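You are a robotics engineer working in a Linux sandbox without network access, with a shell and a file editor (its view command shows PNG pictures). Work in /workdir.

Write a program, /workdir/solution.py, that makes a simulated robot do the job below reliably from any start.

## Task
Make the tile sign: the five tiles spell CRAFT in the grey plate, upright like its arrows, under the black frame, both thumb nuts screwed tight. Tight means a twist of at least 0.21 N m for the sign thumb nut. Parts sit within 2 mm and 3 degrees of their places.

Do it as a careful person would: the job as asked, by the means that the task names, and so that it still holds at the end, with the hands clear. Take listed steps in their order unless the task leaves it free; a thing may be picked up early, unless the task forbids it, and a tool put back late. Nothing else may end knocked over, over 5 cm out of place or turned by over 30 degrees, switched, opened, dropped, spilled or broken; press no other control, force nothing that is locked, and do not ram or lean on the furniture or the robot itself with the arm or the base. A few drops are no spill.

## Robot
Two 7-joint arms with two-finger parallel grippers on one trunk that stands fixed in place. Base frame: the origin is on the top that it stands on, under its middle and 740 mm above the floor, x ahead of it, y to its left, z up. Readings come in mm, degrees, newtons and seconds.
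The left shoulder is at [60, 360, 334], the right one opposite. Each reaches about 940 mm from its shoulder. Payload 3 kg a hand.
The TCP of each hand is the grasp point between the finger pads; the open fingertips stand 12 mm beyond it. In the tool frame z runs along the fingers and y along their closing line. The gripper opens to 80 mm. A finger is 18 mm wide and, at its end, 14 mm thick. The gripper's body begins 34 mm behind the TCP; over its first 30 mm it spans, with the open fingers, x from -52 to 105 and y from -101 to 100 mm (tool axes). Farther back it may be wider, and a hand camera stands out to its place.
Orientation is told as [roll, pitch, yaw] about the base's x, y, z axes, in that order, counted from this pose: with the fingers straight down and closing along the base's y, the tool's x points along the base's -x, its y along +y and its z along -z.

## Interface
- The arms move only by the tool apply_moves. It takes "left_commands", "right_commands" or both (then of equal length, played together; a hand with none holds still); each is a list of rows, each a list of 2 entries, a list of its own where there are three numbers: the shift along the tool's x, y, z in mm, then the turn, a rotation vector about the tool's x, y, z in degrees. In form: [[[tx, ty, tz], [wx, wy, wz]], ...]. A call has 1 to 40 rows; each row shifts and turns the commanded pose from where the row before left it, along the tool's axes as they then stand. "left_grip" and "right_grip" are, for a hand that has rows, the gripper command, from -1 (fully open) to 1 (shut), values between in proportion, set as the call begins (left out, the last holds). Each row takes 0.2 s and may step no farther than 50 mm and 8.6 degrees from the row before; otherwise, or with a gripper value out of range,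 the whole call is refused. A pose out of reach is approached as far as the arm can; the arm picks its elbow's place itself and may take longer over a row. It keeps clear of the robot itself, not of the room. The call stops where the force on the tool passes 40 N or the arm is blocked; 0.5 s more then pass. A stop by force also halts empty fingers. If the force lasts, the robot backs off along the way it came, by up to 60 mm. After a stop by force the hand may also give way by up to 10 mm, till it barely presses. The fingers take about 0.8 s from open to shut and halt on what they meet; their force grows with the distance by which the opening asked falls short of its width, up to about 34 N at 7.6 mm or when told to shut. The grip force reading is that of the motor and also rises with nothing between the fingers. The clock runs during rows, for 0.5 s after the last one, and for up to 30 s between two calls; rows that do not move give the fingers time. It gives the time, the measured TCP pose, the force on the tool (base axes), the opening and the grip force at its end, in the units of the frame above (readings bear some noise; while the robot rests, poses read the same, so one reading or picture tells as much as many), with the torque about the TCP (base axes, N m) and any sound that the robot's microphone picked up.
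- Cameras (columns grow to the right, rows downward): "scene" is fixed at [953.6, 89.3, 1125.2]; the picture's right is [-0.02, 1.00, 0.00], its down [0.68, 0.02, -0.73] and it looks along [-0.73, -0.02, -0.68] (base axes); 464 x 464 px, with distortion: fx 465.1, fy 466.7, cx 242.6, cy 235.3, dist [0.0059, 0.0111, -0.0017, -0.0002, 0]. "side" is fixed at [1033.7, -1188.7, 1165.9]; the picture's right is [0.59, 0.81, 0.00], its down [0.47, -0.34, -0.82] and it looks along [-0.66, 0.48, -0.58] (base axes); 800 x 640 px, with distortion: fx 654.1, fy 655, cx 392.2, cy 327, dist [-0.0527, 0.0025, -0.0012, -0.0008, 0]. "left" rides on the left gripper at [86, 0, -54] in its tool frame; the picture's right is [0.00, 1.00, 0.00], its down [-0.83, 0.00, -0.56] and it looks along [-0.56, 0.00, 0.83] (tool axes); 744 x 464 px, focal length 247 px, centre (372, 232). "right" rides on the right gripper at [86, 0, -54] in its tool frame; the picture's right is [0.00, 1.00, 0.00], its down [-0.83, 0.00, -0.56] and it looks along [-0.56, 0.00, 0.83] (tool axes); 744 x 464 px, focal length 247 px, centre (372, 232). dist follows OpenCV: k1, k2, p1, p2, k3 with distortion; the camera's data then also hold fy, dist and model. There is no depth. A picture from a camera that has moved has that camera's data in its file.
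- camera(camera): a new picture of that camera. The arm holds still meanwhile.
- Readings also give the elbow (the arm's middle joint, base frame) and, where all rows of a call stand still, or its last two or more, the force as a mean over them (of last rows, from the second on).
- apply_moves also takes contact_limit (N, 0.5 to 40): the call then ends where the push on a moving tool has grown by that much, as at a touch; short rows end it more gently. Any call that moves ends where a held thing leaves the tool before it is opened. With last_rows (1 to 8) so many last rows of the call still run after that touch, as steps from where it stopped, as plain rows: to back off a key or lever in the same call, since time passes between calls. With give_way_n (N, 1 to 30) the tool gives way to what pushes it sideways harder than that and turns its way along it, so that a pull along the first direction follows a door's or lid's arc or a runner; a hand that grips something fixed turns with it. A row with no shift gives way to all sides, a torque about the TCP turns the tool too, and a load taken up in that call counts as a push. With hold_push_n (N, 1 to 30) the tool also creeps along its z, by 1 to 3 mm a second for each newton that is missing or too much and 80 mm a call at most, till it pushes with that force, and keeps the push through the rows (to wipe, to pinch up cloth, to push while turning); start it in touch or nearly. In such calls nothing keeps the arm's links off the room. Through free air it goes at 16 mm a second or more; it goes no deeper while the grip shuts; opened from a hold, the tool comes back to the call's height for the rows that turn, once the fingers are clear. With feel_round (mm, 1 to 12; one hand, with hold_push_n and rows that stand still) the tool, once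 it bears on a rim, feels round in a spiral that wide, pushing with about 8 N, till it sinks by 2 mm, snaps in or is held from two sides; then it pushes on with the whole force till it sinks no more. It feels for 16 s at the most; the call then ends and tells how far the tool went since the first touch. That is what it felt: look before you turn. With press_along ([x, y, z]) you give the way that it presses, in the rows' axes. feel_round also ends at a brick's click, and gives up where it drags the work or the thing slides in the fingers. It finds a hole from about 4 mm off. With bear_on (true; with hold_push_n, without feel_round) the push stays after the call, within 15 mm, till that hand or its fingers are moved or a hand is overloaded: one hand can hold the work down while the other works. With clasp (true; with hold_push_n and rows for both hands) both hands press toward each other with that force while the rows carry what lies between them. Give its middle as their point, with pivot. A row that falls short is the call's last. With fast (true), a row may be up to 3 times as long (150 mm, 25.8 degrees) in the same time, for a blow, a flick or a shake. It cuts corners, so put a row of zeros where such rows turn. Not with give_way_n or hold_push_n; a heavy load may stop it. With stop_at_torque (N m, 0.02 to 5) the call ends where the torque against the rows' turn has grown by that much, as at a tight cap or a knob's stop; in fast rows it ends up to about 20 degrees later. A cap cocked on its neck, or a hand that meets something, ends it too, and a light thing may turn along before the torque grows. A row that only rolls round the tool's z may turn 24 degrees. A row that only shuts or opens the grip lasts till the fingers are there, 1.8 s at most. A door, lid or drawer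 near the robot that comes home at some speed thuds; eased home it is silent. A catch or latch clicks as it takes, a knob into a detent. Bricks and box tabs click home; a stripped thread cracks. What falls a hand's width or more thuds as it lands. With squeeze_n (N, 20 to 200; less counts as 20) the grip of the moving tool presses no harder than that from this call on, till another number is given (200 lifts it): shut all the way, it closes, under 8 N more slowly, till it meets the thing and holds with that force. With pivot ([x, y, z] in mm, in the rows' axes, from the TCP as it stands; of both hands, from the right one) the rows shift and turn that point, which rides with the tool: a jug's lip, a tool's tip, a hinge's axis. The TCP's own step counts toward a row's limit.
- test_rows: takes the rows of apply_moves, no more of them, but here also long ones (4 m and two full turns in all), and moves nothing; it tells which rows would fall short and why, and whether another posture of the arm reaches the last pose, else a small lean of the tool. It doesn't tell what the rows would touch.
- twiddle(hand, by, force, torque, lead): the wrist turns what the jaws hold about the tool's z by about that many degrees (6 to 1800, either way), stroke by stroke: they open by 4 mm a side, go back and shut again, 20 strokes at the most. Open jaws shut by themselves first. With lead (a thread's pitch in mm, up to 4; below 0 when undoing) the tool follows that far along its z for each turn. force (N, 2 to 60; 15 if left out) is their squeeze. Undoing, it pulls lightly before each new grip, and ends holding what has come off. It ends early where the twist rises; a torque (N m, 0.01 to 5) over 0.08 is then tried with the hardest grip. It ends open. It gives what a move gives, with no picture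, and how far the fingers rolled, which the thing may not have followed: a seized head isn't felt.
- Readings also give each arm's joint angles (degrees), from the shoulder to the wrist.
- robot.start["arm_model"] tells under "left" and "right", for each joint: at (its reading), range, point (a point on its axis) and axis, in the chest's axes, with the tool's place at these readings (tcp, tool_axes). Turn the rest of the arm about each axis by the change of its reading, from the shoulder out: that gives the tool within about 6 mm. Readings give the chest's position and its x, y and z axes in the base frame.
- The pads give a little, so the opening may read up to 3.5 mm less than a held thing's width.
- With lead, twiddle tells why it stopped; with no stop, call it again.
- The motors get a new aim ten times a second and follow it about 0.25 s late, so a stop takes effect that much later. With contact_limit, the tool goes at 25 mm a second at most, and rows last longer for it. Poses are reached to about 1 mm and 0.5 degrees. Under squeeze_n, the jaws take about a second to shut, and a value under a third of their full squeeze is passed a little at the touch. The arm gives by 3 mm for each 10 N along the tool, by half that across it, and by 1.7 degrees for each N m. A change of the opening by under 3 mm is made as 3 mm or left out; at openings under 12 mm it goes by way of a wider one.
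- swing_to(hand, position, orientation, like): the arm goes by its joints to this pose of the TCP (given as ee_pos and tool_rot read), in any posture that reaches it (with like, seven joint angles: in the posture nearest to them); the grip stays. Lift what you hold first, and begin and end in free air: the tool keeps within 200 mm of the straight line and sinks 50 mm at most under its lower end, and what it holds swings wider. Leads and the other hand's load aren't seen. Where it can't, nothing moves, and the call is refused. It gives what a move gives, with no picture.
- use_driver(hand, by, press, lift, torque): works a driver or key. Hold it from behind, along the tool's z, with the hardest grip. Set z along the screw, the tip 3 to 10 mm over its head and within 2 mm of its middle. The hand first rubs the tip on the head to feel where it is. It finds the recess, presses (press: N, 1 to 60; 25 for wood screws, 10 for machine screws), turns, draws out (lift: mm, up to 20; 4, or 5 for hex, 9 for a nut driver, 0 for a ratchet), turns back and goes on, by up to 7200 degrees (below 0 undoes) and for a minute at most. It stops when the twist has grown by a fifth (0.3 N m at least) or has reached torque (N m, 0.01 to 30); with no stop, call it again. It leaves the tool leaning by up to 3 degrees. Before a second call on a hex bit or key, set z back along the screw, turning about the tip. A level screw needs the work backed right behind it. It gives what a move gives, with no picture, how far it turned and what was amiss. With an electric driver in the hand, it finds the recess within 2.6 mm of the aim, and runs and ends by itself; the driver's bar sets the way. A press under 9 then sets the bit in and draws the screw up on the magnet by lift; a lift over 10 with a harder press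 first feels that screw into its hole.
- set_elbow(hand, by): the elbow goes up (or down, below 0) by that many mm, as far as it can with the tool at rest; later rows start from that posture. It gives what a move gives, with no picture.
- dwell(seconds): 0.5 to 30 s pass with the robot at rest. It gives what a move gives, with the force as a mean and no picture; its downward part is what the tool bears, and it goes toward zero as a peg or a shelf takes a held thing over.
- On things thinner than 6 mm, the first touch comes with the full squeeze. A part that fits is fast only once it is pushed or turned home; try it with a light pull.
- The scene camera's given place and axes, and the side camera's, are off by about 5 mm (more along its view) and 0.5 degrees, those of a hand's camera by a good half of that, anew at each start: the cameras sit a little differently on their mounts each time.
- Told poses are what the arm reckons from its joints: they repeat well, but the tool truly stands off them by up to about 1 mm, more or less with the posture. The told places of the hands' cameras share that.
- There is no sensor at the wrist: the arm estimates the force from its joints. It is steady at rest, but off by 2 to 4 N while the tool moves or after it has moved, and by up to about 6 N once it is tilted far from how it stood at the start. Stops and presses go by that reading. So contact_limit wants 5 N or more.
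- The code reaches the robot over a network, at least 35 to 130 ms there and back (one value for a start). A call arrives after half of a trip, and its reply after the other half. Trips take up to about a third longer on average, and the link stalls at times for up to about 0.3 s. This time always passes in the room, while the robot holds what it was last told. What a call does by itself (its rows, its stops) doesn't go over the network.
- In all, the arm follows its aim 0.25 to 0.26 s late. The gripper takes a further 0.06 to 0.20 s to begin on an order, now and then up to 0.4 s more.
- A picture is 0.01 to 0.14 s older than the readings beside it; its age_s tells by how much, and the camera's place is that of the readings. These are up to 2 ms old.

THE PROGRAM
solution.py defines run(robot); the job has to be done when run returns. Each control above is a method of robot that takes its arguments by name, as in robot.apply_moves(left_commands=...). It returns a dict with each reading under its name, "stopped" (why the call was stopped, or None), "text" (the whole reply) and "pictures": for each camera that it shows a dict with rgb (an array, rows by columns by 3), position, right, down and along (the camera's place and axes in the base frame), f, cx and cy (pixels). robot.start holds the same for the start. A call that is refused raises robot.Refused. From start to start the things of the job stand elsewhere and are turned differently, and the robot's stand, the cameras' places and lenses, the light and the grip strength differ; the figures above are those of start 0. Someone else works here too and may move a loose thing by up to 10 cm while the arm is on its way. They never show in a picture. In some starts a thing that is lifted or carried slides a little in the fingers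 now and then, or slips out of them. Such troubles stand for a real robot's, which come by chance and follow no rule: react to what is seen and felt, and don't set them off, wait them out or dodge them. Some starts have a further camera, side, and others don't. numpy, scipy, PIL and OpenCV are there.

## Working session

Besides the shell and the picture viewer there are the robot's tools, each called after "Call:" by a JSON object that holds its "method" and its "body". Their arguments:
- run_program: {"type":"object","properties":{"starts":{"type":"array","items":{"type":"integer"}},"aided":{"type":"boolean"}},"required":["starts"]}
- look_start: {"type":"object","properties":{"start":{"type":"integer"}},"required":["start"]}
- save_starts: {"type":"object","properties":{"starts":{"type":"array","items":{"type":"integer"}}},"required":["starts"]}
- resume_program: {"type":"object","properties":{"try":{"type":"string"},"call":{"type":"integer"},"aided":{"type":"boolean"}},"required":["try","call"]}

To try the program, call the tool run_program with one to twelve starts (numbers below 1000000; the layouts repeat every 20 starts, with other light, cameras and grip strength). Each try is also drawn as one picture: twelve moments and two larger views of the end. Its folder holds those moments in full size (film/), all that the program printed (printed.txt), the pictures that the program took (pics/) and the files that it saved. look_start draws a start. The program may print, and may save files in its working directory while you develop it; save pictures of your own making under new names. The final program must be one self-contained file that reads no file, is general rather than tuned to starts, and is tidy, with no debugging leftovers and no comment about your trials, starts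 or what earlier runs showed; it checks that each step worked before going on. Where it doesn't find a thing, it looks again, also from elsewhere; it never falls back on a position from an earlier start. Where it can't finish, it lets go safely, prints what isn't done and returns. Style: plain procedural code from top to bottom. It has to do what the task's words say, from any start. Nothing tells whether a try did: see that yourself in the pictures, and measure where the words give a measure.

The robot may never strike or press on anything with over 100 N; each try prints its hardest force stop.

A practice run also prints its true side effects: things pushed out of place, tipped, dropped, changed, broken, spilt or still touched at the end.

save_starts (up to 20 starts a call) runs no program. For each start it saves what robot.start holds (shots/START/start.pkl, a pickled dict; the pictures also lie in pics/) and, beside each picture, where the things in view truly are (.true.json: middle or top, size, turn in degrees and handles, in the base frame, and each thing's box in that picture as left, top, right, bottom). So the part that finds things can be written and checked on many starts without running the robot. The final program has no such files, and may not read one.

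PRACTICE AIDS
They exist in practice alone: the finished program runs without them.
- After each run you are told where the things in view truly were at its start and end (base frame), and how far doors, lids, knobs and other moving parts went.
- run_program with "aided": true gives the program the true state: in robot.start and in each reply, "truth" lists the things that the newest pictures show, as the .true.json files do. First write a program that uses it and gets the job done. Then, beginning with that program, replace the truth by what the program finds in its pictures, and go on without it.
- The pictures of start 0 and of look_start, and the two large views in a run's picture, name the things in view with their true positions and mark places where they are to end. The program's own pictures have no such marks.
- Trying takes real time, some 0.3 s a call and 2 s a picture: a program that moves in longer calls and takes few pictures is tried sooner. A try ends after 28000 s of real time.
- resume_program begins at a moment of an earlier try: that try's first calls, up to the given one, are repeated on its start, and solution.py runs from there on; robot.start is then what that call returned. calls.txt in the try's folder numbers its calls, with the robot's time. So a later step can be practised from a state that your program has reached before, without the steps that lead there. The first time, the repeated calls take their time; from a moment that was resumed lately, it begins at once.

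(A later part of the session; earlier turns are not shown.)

View /workdir/v/scenes0.png

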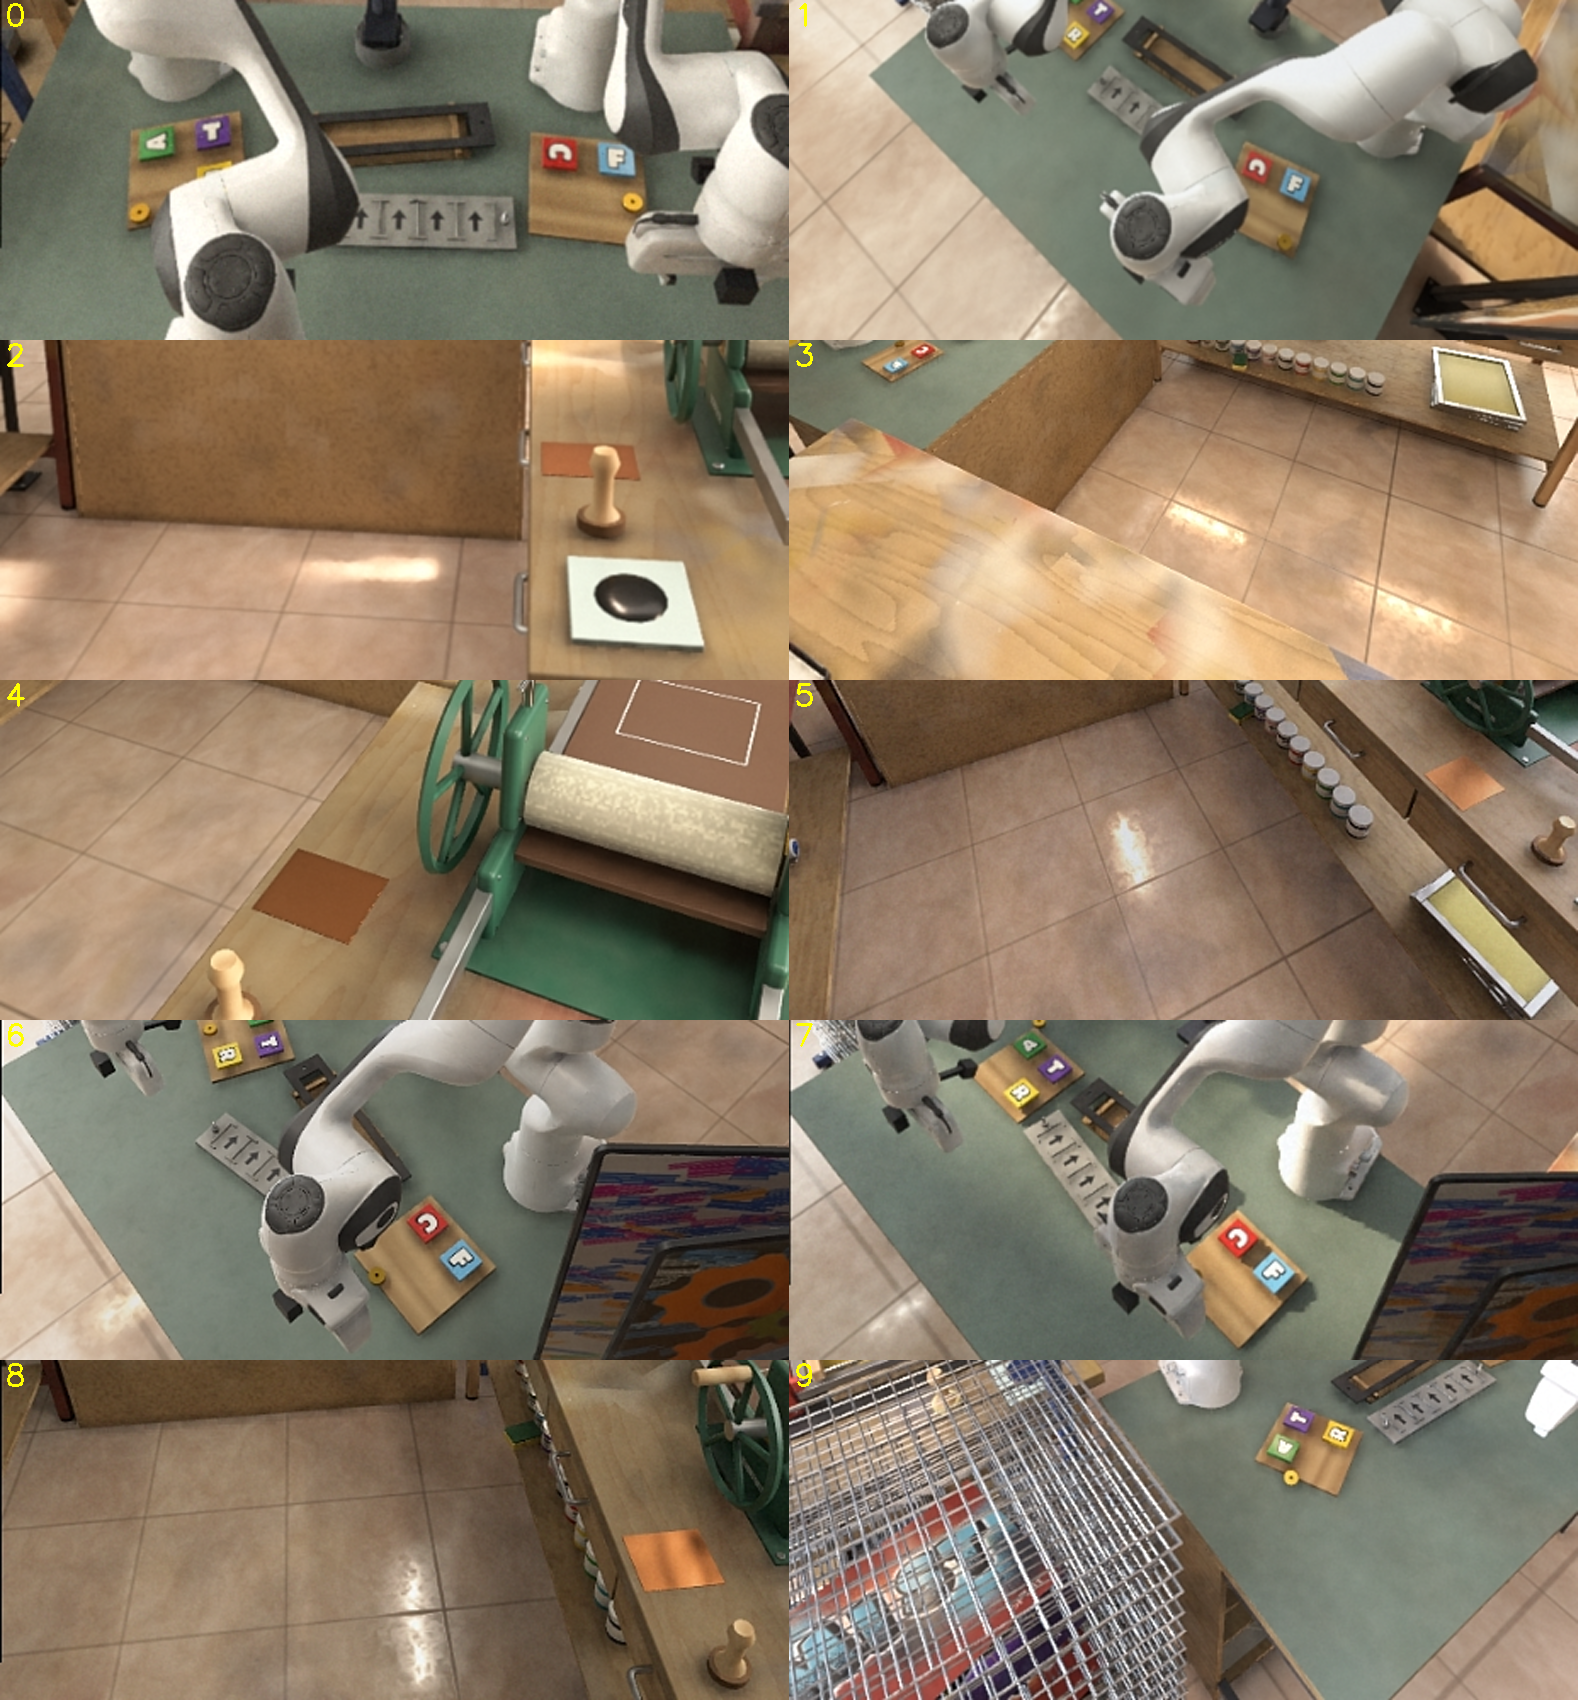

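Call:
{"method": "look_start", "body": {"start": 18}}

```text
clock: 0.0
left_ee_pos: [590.9, 35.2, 278.0]
left_tool_rot: [0.0, 0.0, -0.1]
left_ft_force: [-0.1, 0.1, -0.1]
left_moment: [-0.01, 0.0, 0.01]
left_gripper_width: 80.1
left_gripper_force: 0.0
left_joint angles: [27.2, 15.6, 4.6, 106.0, -1.4, 58.4, 32.3]
left_elbow: [203.1, 278.9, 616.0]
right_ee_pos: [443.0, -450.9, 347.0]
right_tool_rot: [0.0, 0.0, 0.0]
right_ft_force: [0.1, 0.0, 0.0]
right_moment: [0.0, 0.01, 0.01]
right_gripper_width: 80.1
right_gripper_force: 0.0
right_joint angles: [-13.9, -27.9, 0.5, 144.4, 0.3, 63.4, -13.6]
right_elbow: [-11.9, -341.0, 652.0]
chest position: [0.2, 0.2, 334.1]
chest axes: [[1.0, 0.0, 0.0], [0.0, 1.0, 0.0], [0.0, 0.0, 1.0]]
pictures: runs/002_start18/pics/000_scene.png, runs/002_start18/pics/000_right.png, runs/002_start18/pics/000_left.png, runs/002_start18/pics/000_side.png
```

```bash
cd /workdir; python3 -c "
import pickle,json,os,numpy as np,cv2
for s in range(20):
    d=pickle.load(open(f'shots/{s}/start.pkl','rb'))
    T={}
    for c in d['pictures']:
        for t in json.load(open(f'shots/{s}/pics/000_{c}.true.json'))['things']:
            T[(t['name'],tuple(t['centre']))]=t
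    for k,t in T.items():
        if t.get('tilt'): print(s,t)
        if t['name'].split()[-1] not in ('tile','board','nut','frame','plate','page'): print(s,t)
    print(s,d['left_joint angles'],d['right_joint angles'])
ims=[]
for s in (2,3,8,14,12,13):
    d=pickle.load(open(f'shots/{s}/start.pkl','rb'))
    ims.append(cv2.resize(d['pictures']['side']['rgb'],(640,512)))
cv2.imwrite('v/sides.png',np.vstack([np.hstack(ims[:3]),np.hstack(ims[3:])])[...,::-1])
"
```

```text
0 [-4.5, -5.9, -1.1, 138.2, -0.1, 47.7, -5.4] [24.1, 29.0, 1.9, 90.4, -1.1, 60.7, 26.1]
1 [16.7, 3.6, 5.2, 115.3, -0.4, 61.1, 22.2] [4.7, -1.4, 3.3, 132.5, 0.1, 49.0, 7.8]
2 [11.0, 13.0, 3.6, 113.7, -1.0, 53.4, 15.1] [7.9, 2.3, 5.0, 125.6, -0.2, 52.2, 13.0]
3 [30.9, 9.9, 6.0, 109.2, -1.1, 60.9, 37.2] [-3.4, -40.2, -0.6, 154.6, -0.5, 65.6, -3.7]
4 [15.1, 7.7, 5.2, 115.3, -0.8, 57.1, 20.7] [7.1, -4.2, 5.7, 129.6, 0.5, 54.6, 12.5]
5 [8.5, 2.7, 6.5, 117.9, -0.4, 59.3, 15.2] [2.2, -12.6, 9.7, 144.5, 2.9, 48.0, 9.8]
6 [1.2, -2.6, -0.6, 131.2, -0.2, 51.4, 0.8] [13.3, 2.1, 5.2, 130.7, -0.3, 47.4, 18.7]
7 [-4.0, -7.8, 0.7, 140.4, 0.1, 47.4, -3.4] [22.2, 13.7, 6.0, 108.4, -1.8, 57.9, 28.9]
8 [44.8, 5.8, -11.9, 117.8, 1.4, 56.5, 32.2] [-15.4, -26.7, 0.3, 143.6, 0.1, 63.2, -15.2]
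9 {'name': 'sign thumb nut', 'centre': [369.0, -381.0, 12.0], 'size': [30.0, 30.0, 15.0], 'yaw': -143.0, 'tilt': 43, 'foot_top_z': [-6.0, 30.0], 'box': [245, 439, 254, 450]}
9 [0.7, -6.1, 2.0, 129.5, 0.2, 56.7, 2.6] [17.9, 17.9, 3.9, 96.9, -1.3, 65.2, 22.2]
10 [-13.9, -29.2, -0.5, 147.3, -0.2, 61.9, -14.3] [38.6, 10.8, 4.4, 118.1, -1.0, 51.1, 43.6]
11 [-8.0, -7.5, 3.0, 135.8, 0.5, 51.7, -5.3] [27.3, 20.1, 5.1, 98.9, -2.0, 61.1, 33.1]
12 [-22.8, -25.6, 0.1, 144.1, 0.1, 61.5, -22.6] [36.5, 21.3, 5.7, 95.4, -2.3, 63.5, 42.8]
13 [-22.8, -20.2, -0.6, 140.9, -0.2, 59.3, -23.3] [37.3, 11.0, 4.7, 103.8, -1.0, 65.3, 42.4]
14 [23.1, 33.9, 5.0, 80.9, -3.1, 65.4, 28.5] [-13.1, -23.3, 1.0, 146.7, 0.5, 56.7, -12.4]
15 [32.6, 11.1, 3.5, 113.0, -0.8, 55.9, 36.5] [0.6, -17.5, -0.2, 140.0, -0.1, 57.5, 0.5]
16 [-0.3, -12.5, 16.8, 140.4, 4.6, 51.7, 13.3] [15.7, -4.8, 5.3, 137.2, 0.6, 47.6, 20.6]
17 [-11.2, -16.1, 0.3, 137.2, 0.1, 58.9, -11.0] [25.0, 30.7, 1.7, 83.7, -0.9, 65.6, 26.7]
18 {'name': 'sign thumb nut', 'centre': [235.0, 326.0, 13.0], 'size': [30.0, 30.0, 15.0], 'yaw': 45.0, 'tilt': 48, 'foot_top_z': [-8.0, 33.0], 'box': [303, 183, 310, 189]}
18 [27.2, 15.6, 4.6, 106.0, -1.4, 58.4, 32.3] [-13.9, -27.9, 0.5, 144.4, 0.3, 63.4, -13.6]
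19 {'name': 'sign thumb nut', 'centre': [270.0, -279.0, 11.0], 'size': [30.0, 30.0, 15.0], 'yaw': -179.0, 'tilt': 36, 'foot_top_z': [-5.0, 27.0], 'box': [490, 500, 502, 513]}
19 [19.5, 1.0, 6.2, 123.8, -0.2, 55.2, 25.8] [0.9, -18.4, 0.0, 137.6, 0.0, 60.8, 1.0]
```

View /workdir/v/sides.png

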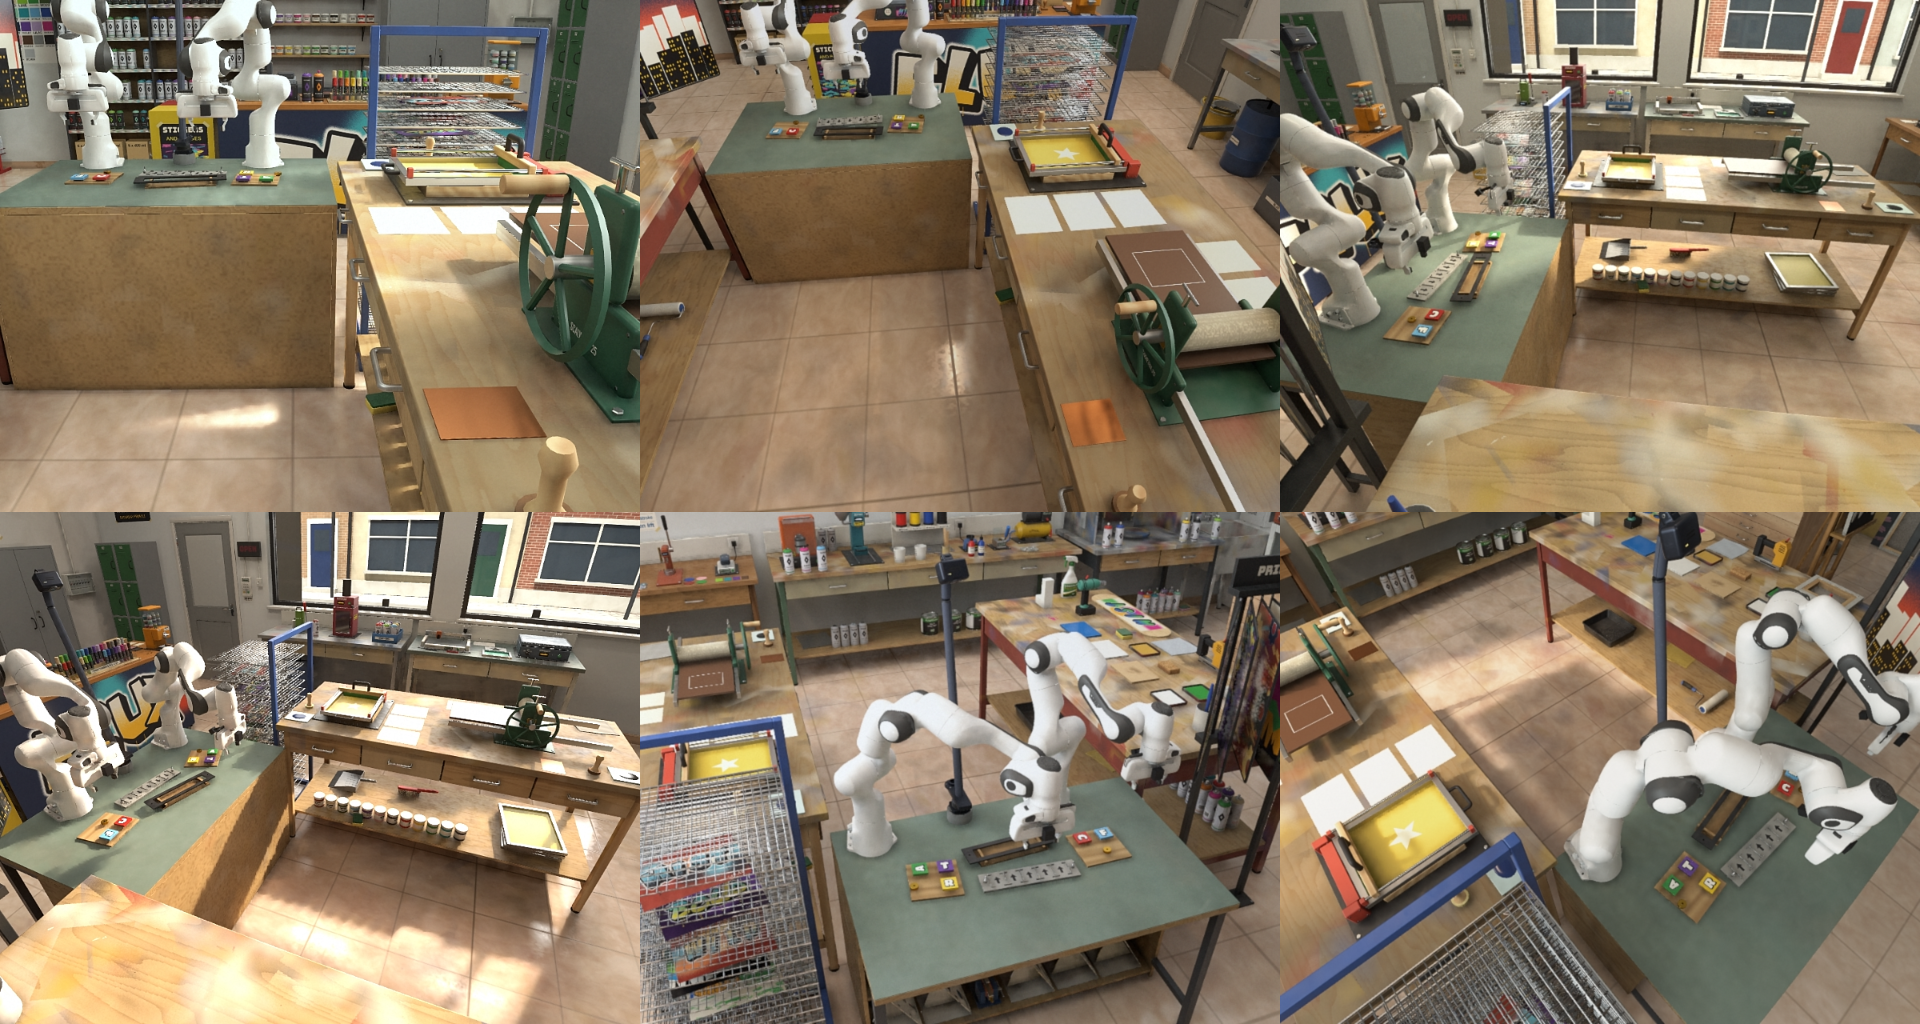

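```bash
cd /workdir; cat > base.py <<'EOF'
import numpy as np, cv2, pickle
from scipy.spatial.transform import Rotation as Rot
DOWN = np.diag([-1.0, 1.0, -1.0])
S = {}
def rot_of(rpy): return Rot.from_euler('xyz', rpy, degrees=True).as_matrix() @ DOWN
def rpy_of(R): return Rot.from_matrix(R @ DOWN).as_euler('xyz', degrees=True)
def pose(hand):
    r = S['r']; return np.array(r[hand+'_ee_pos'], float), rot_of(r[hand+'_tool_rot'])
def rows_to(p0, R0, p1, R1, step=45., turn=8.):
    w = Rot.from_matrix(R0.T @ R1).as_rotvec(degrees=True)
    n = max(1, int(np.ceil(np.linalg.norm(p1-p0)/step)), int(np.ceil(np.linalg.norm(w)/turn)))
    rows = []
    for i in range(n):
        R = R0 @ Rot.from_rotvec(w*i/n, degrees=True).as_matrix()
        rows.append([(R.T @ (p1-p0)/n).tolist(), (w/n).tolist()])
    return rows
def go(robot, hand, p, rpy, grip=None, **kw):
    p0, R0 = pose(hand)
    rows = rows_to(p0, R0, np.array(p, float), rot_of(rpy), kw.pop('step',45.))
    if grip is not None: kw[hand+'_grip'] = grip
    S['r'] = r = robot.apply_moves(**{hand+'_commands': rows}, **kw)
    print('go', hand, p, rpy, '->', r[hand+'_ee_pos'], r[hand+'_tool_rot'], r['stopped'], r[hand+'_joint angles'], list(r.get('pictures',{})), r['clock'])
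    return r
EOF
cat base.py > solution.py; cat >> solution.py <<'EOF'
def run(robot):
    S['r'] = robot.start
    r = go(robot,'right',[500,-360,300],[0,0,0])
    print(r['text'])
    r = robot.camera(camera='right'); print(r['text'], r.keys())
    go(robot,'left',[400,100,300],[0,0,0]); robot.camera(camera='left')
    go(robot,'left',[300,50,300],[0,0,0]); robot.camera(camera='left')
    go(robot,'left',[300,50,200],[0,0,0]); robot.camera(camera='left')
    go(robot,'left',[345,45,80],[0,0,0]); robot.camera(camera='left')
    go(robot,'left',[345,150,60],[0,0,0]); robot.camera(camera='left')
    go(robot,'left',[345,190,60],[0,0,90]); robot.camera(camera='left')
    go(robot,'left',[345,190,60],[0,0,0]); 
    go(robot,'left',[210,150,70],[0,0,0]); robot.camera(camera='left')
    go(robot,'left',[200,17,70],[0,0,0]); robot.camera(camera='left')
    go(robot,'left',[330,360,200],[0,0,0]); robot.camera(camera='left')
    go(robot,'left',[312,401,50],[0,0,0]); robot.camera(camera='left')
    for p,rpy in (([229,299,22],[0,0,0]),([238,388,22],[0,0,0]),([238,388,22],[0,0,90]),([229,-355,22],[0,0,0])):
        p0,R0=pose('left')
        r=robot.test_rows(left_commands=rows_to(p0,R0,np.array(p,float),rot_of(rpy)))
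        print(p,rpy,{k:v for k,v in r.items() if k!='pictures'})
EOF
```

```text
(no output)
```

Call:
{"method": "run_program", "body": {"starts": [0], "aided": true}}

```text
start 0: the program ran to its end; ended at 28 s after 27 calls; force stops 0; side effects: none; picture: runs/003_start0/film.png
truly, at the start (base frame, mm): sign plate middle [345.0, 45.0, 19.0], turned 90.0 degrees; purple letter tile middle [207.0, -268.0, 20.0], turned 105.0 degrees; green letter tile middle [229.0, -355.0, 20.0], turned -165.0 degrees; yellow letter tile middle [294.0, -245.0, 20.0], turned 105.0 degrees; red letter tile middle [229.0, 299.0, 20.0], turned -6.0 degrees; blue letter tile middle [238.0, 388.0, 20.0], turned 84.0 degrees; sign frame middle [196.0, 17.0, 23.0], turned 97.0 degrees; sign thumb nut middle [351.0, -348.0, 16.0], turned 149.0 degrees; sign thumb nut middle [312.0, 401.0, 16.0], turned 23.0 degrees; right tile board middle [278.0, 339.0, 8.0], turned 84.0 degrees
truly, at the end (base frame, mm): sign plate middle [345.0, 45.0, 19.0], turned 90.0 degrees; purple letter tile middle [207.0, -268.0, 20.0], turned 105.0 degrees; green letter tile middle [229.0, -355.0, 20.0], turned -165.0 degrees; yellow letter tile middle [294.0, -245.0, 20.0], turned 105.0 degrees; red letter tile middle [229.0, 299.0, 20.0], turned -6.0 degrees; blue letter tile middle [238.0, 388.0, 20.0], turned 84.0 degrees; sign frame middle [196.0, 17.0, 23.0], turned 97.0 degrees; sign thumb nut middle [351.0, -348.0, 16.0], turned 149.0 degrees; sign thumb nut middle [312.0, 401.0, 16.0], turned 23.0 degrees; right tile board middle [278.0, 339.0, 8.0], turned 84.0 degrees; frame rest board middle [196.0, 17.0, 10.0], turned 97.0 degrees; left tile board middle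 [261.0, -300.0, 8.0], turned 105.0 degrees
entre': [278.0, 339.0, 8.0], 'size': [180.0, 180.0, 15.0], 'yaw': 84.0, 'tilt': 0, 'foot_top_z': [0.0, 15.0]}, {'name': 'frame rest board', 'centre': [196.0, 17.0, 10.0], 'size': [270.0, 100.0, 20.0], 'yaw': 97.0, 'tilt': 0, 'foot_top_z': [0.0, 20.0]}, {'name': 'left tile board', 'centre': [261.0, -300.0, 8.0], 'size': [180.0, 180.0, 15.0], 'yaw': 105.0, 'tilt': 0, 'foot_top_z': [0.0, 15.0]}]}
[229, -355, 22] [0, 0, 0] {'stopped': None, 'text': "left hand would fall short: row 5, 14 (row 5: the arm would meet the robot's body; short by 42.0 mm and 0.0 degrees; no clear posture reaches the last pose from here)", 'left hand would fall short': "row 5, 14 (row 5: the arm would meet the robot's body; short by 42.0 mm and 0.0 degrees; no clear posture reaches the last pose from here)", 'truth': [{'name': 'sign plate', 'centre': [345.0, 45.0, 19.0], 'size': [352.0, 85.0, 38.0], 'yaw': 90.0, 'tilt': 0, 'foot_top_z': [0.0, 39.0]}, {'name': 'purple letter tile', 'centre': [207.0, -268.0, 20.0], 'size': [54.0, 54.0, 10.0], 'yaw': 105.0, 'tilt': 0, 'foot_top_z': [15.0, 25.0]}, {'name': 'green letter tile', 'centre': [229.0, -355.0, 20.0], 'size': [54.0, 54.0, 10.0], 'yaw': -165.0, 'tilt': 0, 'foot_top_z': [15.0, 25.0]}, {'name': 'yellow letter tile', 'centre': [294.0, -245.0, 20.0], 'size': [54.0, 54.0, 10.0], 'yaw': 105.0, 'tilt': 0, 'foot_top_z': [15.0, 25.0]}, {'name': 'red letter tile', 'centre': [229.0, 299.0, 20.0], 'size': [54.0, 54.0, 10.0], 'yaw': -6.0, 'tilt': 0, 'foot_top_z': [15.0, 25.0]}, {'name': 'blue letter tile', 'centre': [238.0, 388.0, 20.0], 'size': [54.0, 54.0, 10.0], 'yaw': 84.0, 'tilt': 0, 'foot_top_z': [15.0, 25.0]}, {'name': 'sign frame', 'centre': [196.0, 17.0, 23.0], 'size': [352.0, 85.0, 6.0], 'yaw': 97.0, 'tilt':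 0, 'foot_top_z': [20.0, 26.0]}, {'name': 'sign thumb nut', 'centre': [351.0, -348.0, 16.0], 'size': [30.0, 30.0, 15.0], 'yaw': 149.0, 'tilt': 0, 'foot_top_z': [8.0, 23.0]}, {'name': 'sign thumb nut', 'centre': [312.0, 401.0, 16.0], 'size': [30.0, 30.0, 15.0], 'yaw': 23.0, 'tilt': 0, 'foot_top_z': [8.0, 23.0]}, {'name': 'right tile board', 'centre': [278.0, 339.0, 8.0], 'size': [180.0, 180.0, 15.0], 'yaw': 84.0, 'tilt': 0, 'foot_top_z': [0.0, 15.0]}, {'name': 'frame rest board', 'centre': [196.0, 17.0, 10.0], 'size': [270.0, 100.0, 20.0], 'yaw': 97.0, 'tilt': 0, 'foot_top_z': [0.0, 20.0]}, {'name': 'left tile board', 'centre': [261.0, -300.0, 8.0], 'size': [180.0, 180.0, 15.0], 'yaw': 105.0, 'tilt': 0, 'foot_top_z': [0.0, 15.0]}]}
```

```bash
cd /workdir; ls runs/003_start0 runs/003_start0/*/ | head -80; cut -c1-420 runs/003_start0/printed.txt; cat runs/003_start0/calls.txt | cut -c1-150 | head
```

```text
runs/003_start0:
calls.txt
film
film.png
pics
printed.txt
solution.py

runs/003_start0/film/:
00_0s.png
01_0s.png
02_6s.png
03_6s.png
04_13s.png
05_13s.png
06_20s.png
07_20s.png
08_27s.png
09_27s.png
10_28s.png
11_28s.png

runs/003_start0/pics/:
000_left.json
000_left.png
000_right.json
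000_right.png
000_scene.json
000_scene.png
000_side.json
000_side.png
002_right.json
002_right.png
004_left.json
004_left.png
007_left.json
007_left.png
009_left.json
009_left.png
011_left.json
011_left.png
013_left.json
013_left.png
016_left.json
016_left.png
020_left.json
020_left.png
022_left.json
022_left.png
025_left.json
025_left.png
027_left.json
027_left.png
go right [500, -360, 300] [0, 0, 0] -> [499.4, -360.3, 300.5] [0.2, -0.1, 0.2] None [9.0, -16.7, -8.8, 141.6, -2.9, 54.9, 2.0] [] 2.2
clock: 2.2
left_ee_pos: [534.4, 406.1, 251.8]
left_tool_rot: [0.0, 0.1, 0.0]
left_ft_force: [0.4, 0.6, -1.7]
left_moment: [0.05, 0.09, 0.1]
left_gripper_width: 79.9
left_gripper_force: 0.0
left_joint angles: [-4.5, -5.9, -1.0, 138.2, -0.1, 47.7, -5.4]
left_elbow: [109.1, 365.2, 656.9]
right_ee_pos: [499.4, -360.3, 300.5]
right_tool_rot: [0.2, -0.1, 0.2]
right_ft_force: [0.9, 0.9, 0.4]
right_moment: [-0.06, 0.02, -0.12]
right_gripper_width: 79.9
right_gripper_force: 0.0
right_joint angles: [9.0, -16.7, -8.8, 141.6, -2.9, 54.9, 2.0]
right_elbow: [48.9, -375.0, 660.1]
right joints allow a turn about the tool's z of: [120.0, -250.0]
chest position: [0.1, -0.1, 334.0]
chest axes: [[1.0, 0.0, 0.0], [0.0, 1.0, 0.0], [0.0, 0.0, 1.0]]
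taken dict_keys(['stopped', 'text', 'taken', 'truth', 'pictures'])
go left [400, 100, 300] [0, 0, 0] -> [400.3, 98.8, 299.9] [0.2, 0.0, 0.1] None [13.7, -19.8, 23.1, 143.1, 9.0, 55.7, 30.5] [] 4.5
go left [300, 50, 300] [0, 0, 0] -> [299.5, 51.5, 300.9] [0.1, 0.0, 0.0] None [21.8, -29.1, 29.3, 149.1, 16.2, 57.9, 39.2] [] 5.9
go left [300, 50, 200] [0, 0, 0] -> [300.4, 49.1, 199.2] [-0.3, 0.2, 0.0] None [19.9, -16.2, 34.2, 155.8, 15.2, 38.6, 41.1] [] 7.2
go left [345, 45, 80] [0, 0, 0] -> [345.1, 45.0, 81.2] [0.0, -0.1, 0.0] None [14.6, 13.0, 29.4, 150.6, -20.0, 19.0, 62.3] [] 8.5
go left [345, 150, 60] [0, 0, 0] -> [345.3, 150.4, 59.6] [-0.3, -0.2, 0.0] None [7.2, 9.8, 22.9, 162.4, -23.9, 9.0, 53.4] [] 9.8
go left [345, 190, 60] [0, 0, 90] -> [345.5, 189.6, 59.9] [0.1, -0.1, 90.2] None [33.4, 6.5, -2.0, 166.8, 1.8, 6.9, 119.8] [] 12.8
go left [345, 190, 60] [0, 0, 0] -> [344.3, 189.8, 59.9] [0.3, 0.0, -0.5] None [21.3, 6.5, 7.3, 166.8, -8.9, 7.0, 36.9] [] 15.9
go left [210, 150, 70] [0, 0, 0] -> [210.5, 150.8, 69.9] [0.0, -0.4, 0.4] None [163.7, 21.2, -84.8, 172.7, 76.3, 21.4, 4.3] [] 19.6
go left [200, 17, 70] [0, 0, 0] -> [200.0, 15.9, 69.7] [0.1, 0.3, -0.1] None [150.7, 32.1, -68.8, 154.2, 68.4, 32.5, 20.2] [] 21.0
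go left [330, 360, 200] [0, 0, 0] -> [292.1, 255.0, 160.4] [-0.2, 0.4, -0.1] None [-32.8, -98.7, 82.8, 173.8, 83.8, 99.8, -26.6] [] 27.0
go left [312, 401, 50] [0, 0, 0] -> [292.8, 255.7, 159.4] [-0.2, 0.4, -0.1] None [-33.0, -98.5, 83.0, 173.7, 84.0, 99.6, -26.9] [] 27.8
[229, 299, 22] [0, 0, 0] {'stopped': None, 'text': 'left hand would fall short: row 1, 2, 3, 4 (row 1: joint 2, 4 at its end (1 is at the shoulder); short by 38.0 mm and 0.0 degrees; no clear posture reaches the last pose from here; it does with the tool turned by [0.0, 30.0, 0.0] degrees about the base axes)', 'left hand would fall short': 'row 1, 2, 3, 4 (row 1: joint 2, 4 at its end (1 is at the shoulder); short b
[238, 388, 22] [0, 0, 0] {'stopped': None, 'text': 'left hand would fall short: row 1, 2, 3, 4, 5 (row 1: joint 2, 4 at its end (1 is at the shoulder); short by 39.0 mm and 0.0 degrees; no clear posture reaches the last pose from here; it does with the tool turned by [-21.0, 21.0, 0.0] degrees about the base axes)', 'left hand would fall short': 'row 1, 2, 3, 4, 5 (row 1: joint 2, 4 at its end (1 is at the shoulder);
[238, 388, 22] [0, 0, 90] {'stopped': None, 'text': 'left hand would fall short: row 1, 2, 3, 4, 5, 6, 7, 8, 9, 10, 11, 12 (row 1: joint 2, 4 at its end (1 is at the shoulder); short by 16.0 mm and 7.0 degrees; no clear posture reaches the last pose from here; it does with the tool turned by [-21.0, 21.0, 0.0] degrees about the base axes)', 'left hand would fall short': 'row 1, 2, 3, 4, 5, 6, 7, 8, 9, 10, 11, 12 (row
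[229, -355, 22] [0, 0, 0] {'stopped': None, 'text': "left hand would fall short: row 5, 14 (row 5: the arm would meet the robot's body; short by 42.0 mm and 0.0 degrees; no clear posture reaches the last pose from here)", 'left hand would fall short': "row 5, 14 (row 5: the arm would meet the robot's body; short by 42.0 mm and 0.0 degrees; no clear posture reaches the last pose from here)", 'truth': [{'name': 'sign p
1 2.2 s apply_moves
2 2.3 s camera
3 4.5 s apply_moves
4 4.6 s camera
5 5.9 s apply_moves
6 6.0 s camera
7 7.2 s apply_moves
8 7.3 s camera
9 8.5 s apply_moves
10 8.6 s camera
```

View /workdir/runs/003_start0/pics/007_left.png

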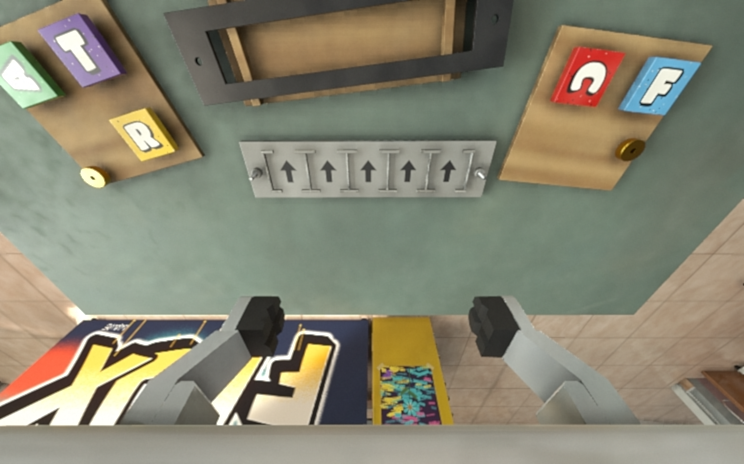

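View /workdir/runs/003_start0/pics/011_left.png

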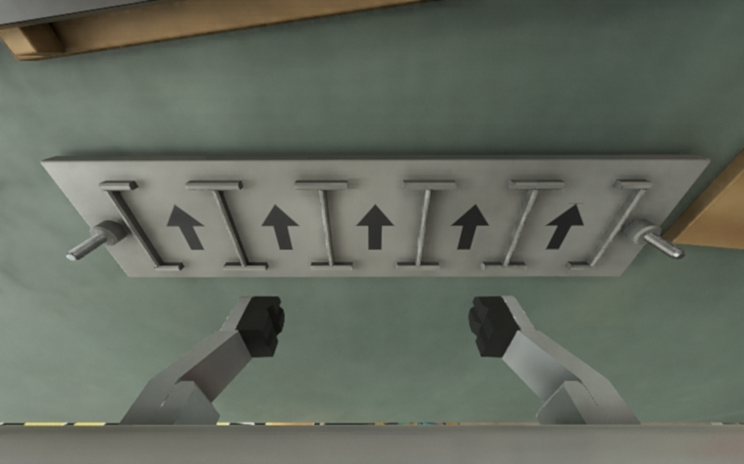

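View /workdir/runs/003_start0/pics/013_left.png

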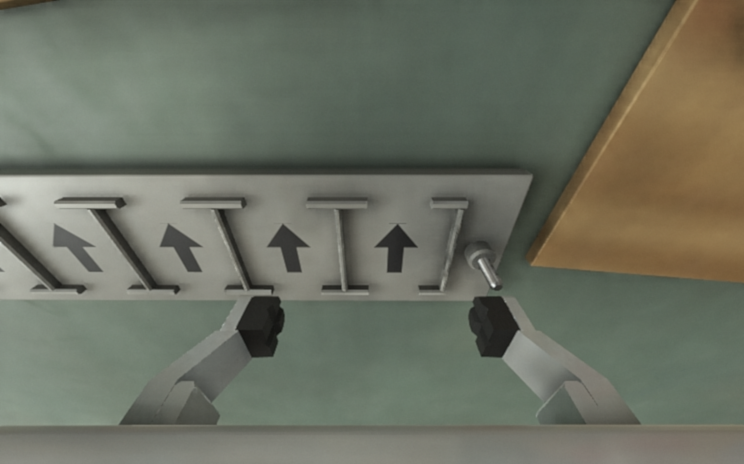

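View /workdir/runs/003_start0/pics/016_left.png

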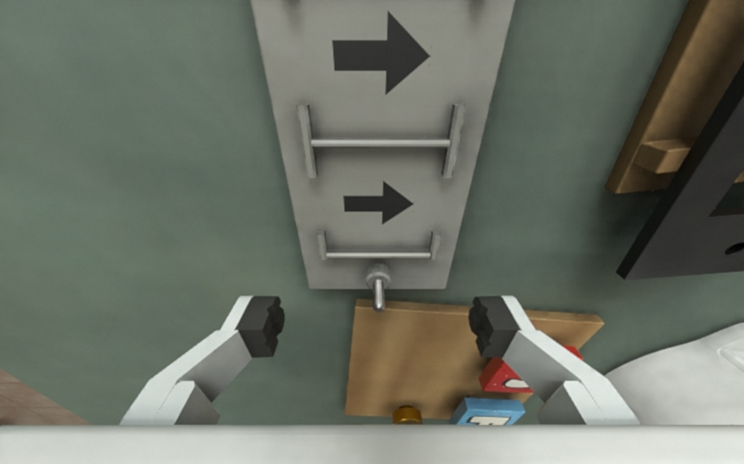

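View /workdir/runs/003_start0/pics/020_left.png

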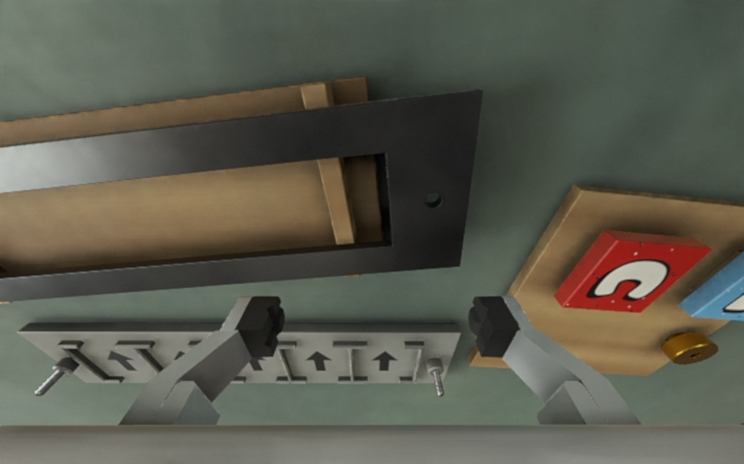

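```bash
cd /workdir; cat > util.py <<'EOF'
import json, numpy as np, cv2
def load(path):
    c = json.load(open(path+'.json')); c = {k:(np.array(v) if isinstance(v,list) else v) for k,v in c.items()}
    c['rgb'] = cv2.imread(path+'.png')[...,::-1].copy(); return c
def proj(c, P):
    d = np.asarray(P,float)-c['position']; z = d@c['along']
    return np.stack([c['cx']+c['f']*(d@c['right'])/z, c['cy']+c['f']*(d@c['down'])/z],-1)
def back(c, uv, z):
    uv=np.asarray(uv,float); d = c['along']+((uv[...,:1]-c['cx'])*c['right']+(uv[...,1:]-c['cy'])*c['down'])/c['f']
    return c['position']+d*((z-c['position'][2])/d[...,2:])
def crop(c, box, s, name):
    x0,y0,x1,y1=box; im=cv2.resize(c['rgb'][y0:y1,x0:x1],None,fx=s,fy=s,interpolation=cv2.INTER_CUBIC)
    if name: cv2.imwrite(name,im[...,::-1])
    return im
EOF
python3 -c "
from util import *
a=crop(load('runs/003_start0/pics/013_left'),(280,160,560,320),5,None)
b=crop(load('runs/003_start0/pics/016_left'),(240,90,520,320),5,None)
cv2.imwrite('v/a.png',np.vstack([a,b])[...,::-1])
"
cat > kin.py <<'EOF'
import numpy as np, pickle
from scipy.spatial.transform import Rotation as Rot
d=pickle.load(open('shots/0/start.pkl','rb'))
for h in ('left','right'):
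    m=d['arm_model'][h]
    R=np.eye(3); t=np.zeros(3)
    for i in range(7):
        a=np.array(m['axis'][i]); p=np.array(m['point'][i])
        print(h,i,np.round(R@a,3),np.round(R@p+t,1))
        Q=Rot.from_rotvec(a/np.linalg.norm(a)*-m['at'][i],degrees=True).as_matrix()
        t=t+R@(p-Q@p); R=R@Q
    print(np.round(R@m['tcp']+t,1), np.round(R@np.array(m['tool_axes']).T,3))
EOF
python3 kin.py
```

```text
left 0 [ 0.  0. -1.] [ 60. 360.   0.]
left 1 [-0.  1.  0.] [ 60. 360.   0.]
left 2 [ 0.  0. -1.] [ 60.  360.  316.1]
left 3 [-0.  1.  0.] [142.5 360.  316.1]
left 4 [ 0.  0. -1.] [ 60.  360.  700.2]
left 5 [-0.  1.  0.] [ 60.  360.  700.2]
left 6 [ 0.  0. -1.] [-28.  360.  807.1]
[-28.1 359.9 907.1] [[ 1. -0. -0.]
 [ 0.  1. -0.]
 [ 0.  0.  1.]]
right 0 [0. 0. 1.] [  60. -360.    0.]
right 1 [0. 1. 0.] [  60. -360.    0.]
right 2 [-0.  0.  1.] [  60. -360.  316.]
right 3 [ 0.  1. -0.] [ 142.5 -360.   316. ]
right 4 [-0. -0.  1.] [  59.9 -360.   700. ]
right 5 [ 0.  1. -0.] [  59.9 -360.   700. ]
right 6 [ 0. -0.  1.] [ -28. -360.  807.]
[ -28. -360.  907.] [[ 1. -0.  0.]
 [ 0.  1. -0.]
 [-0.  0.  1.]]
```

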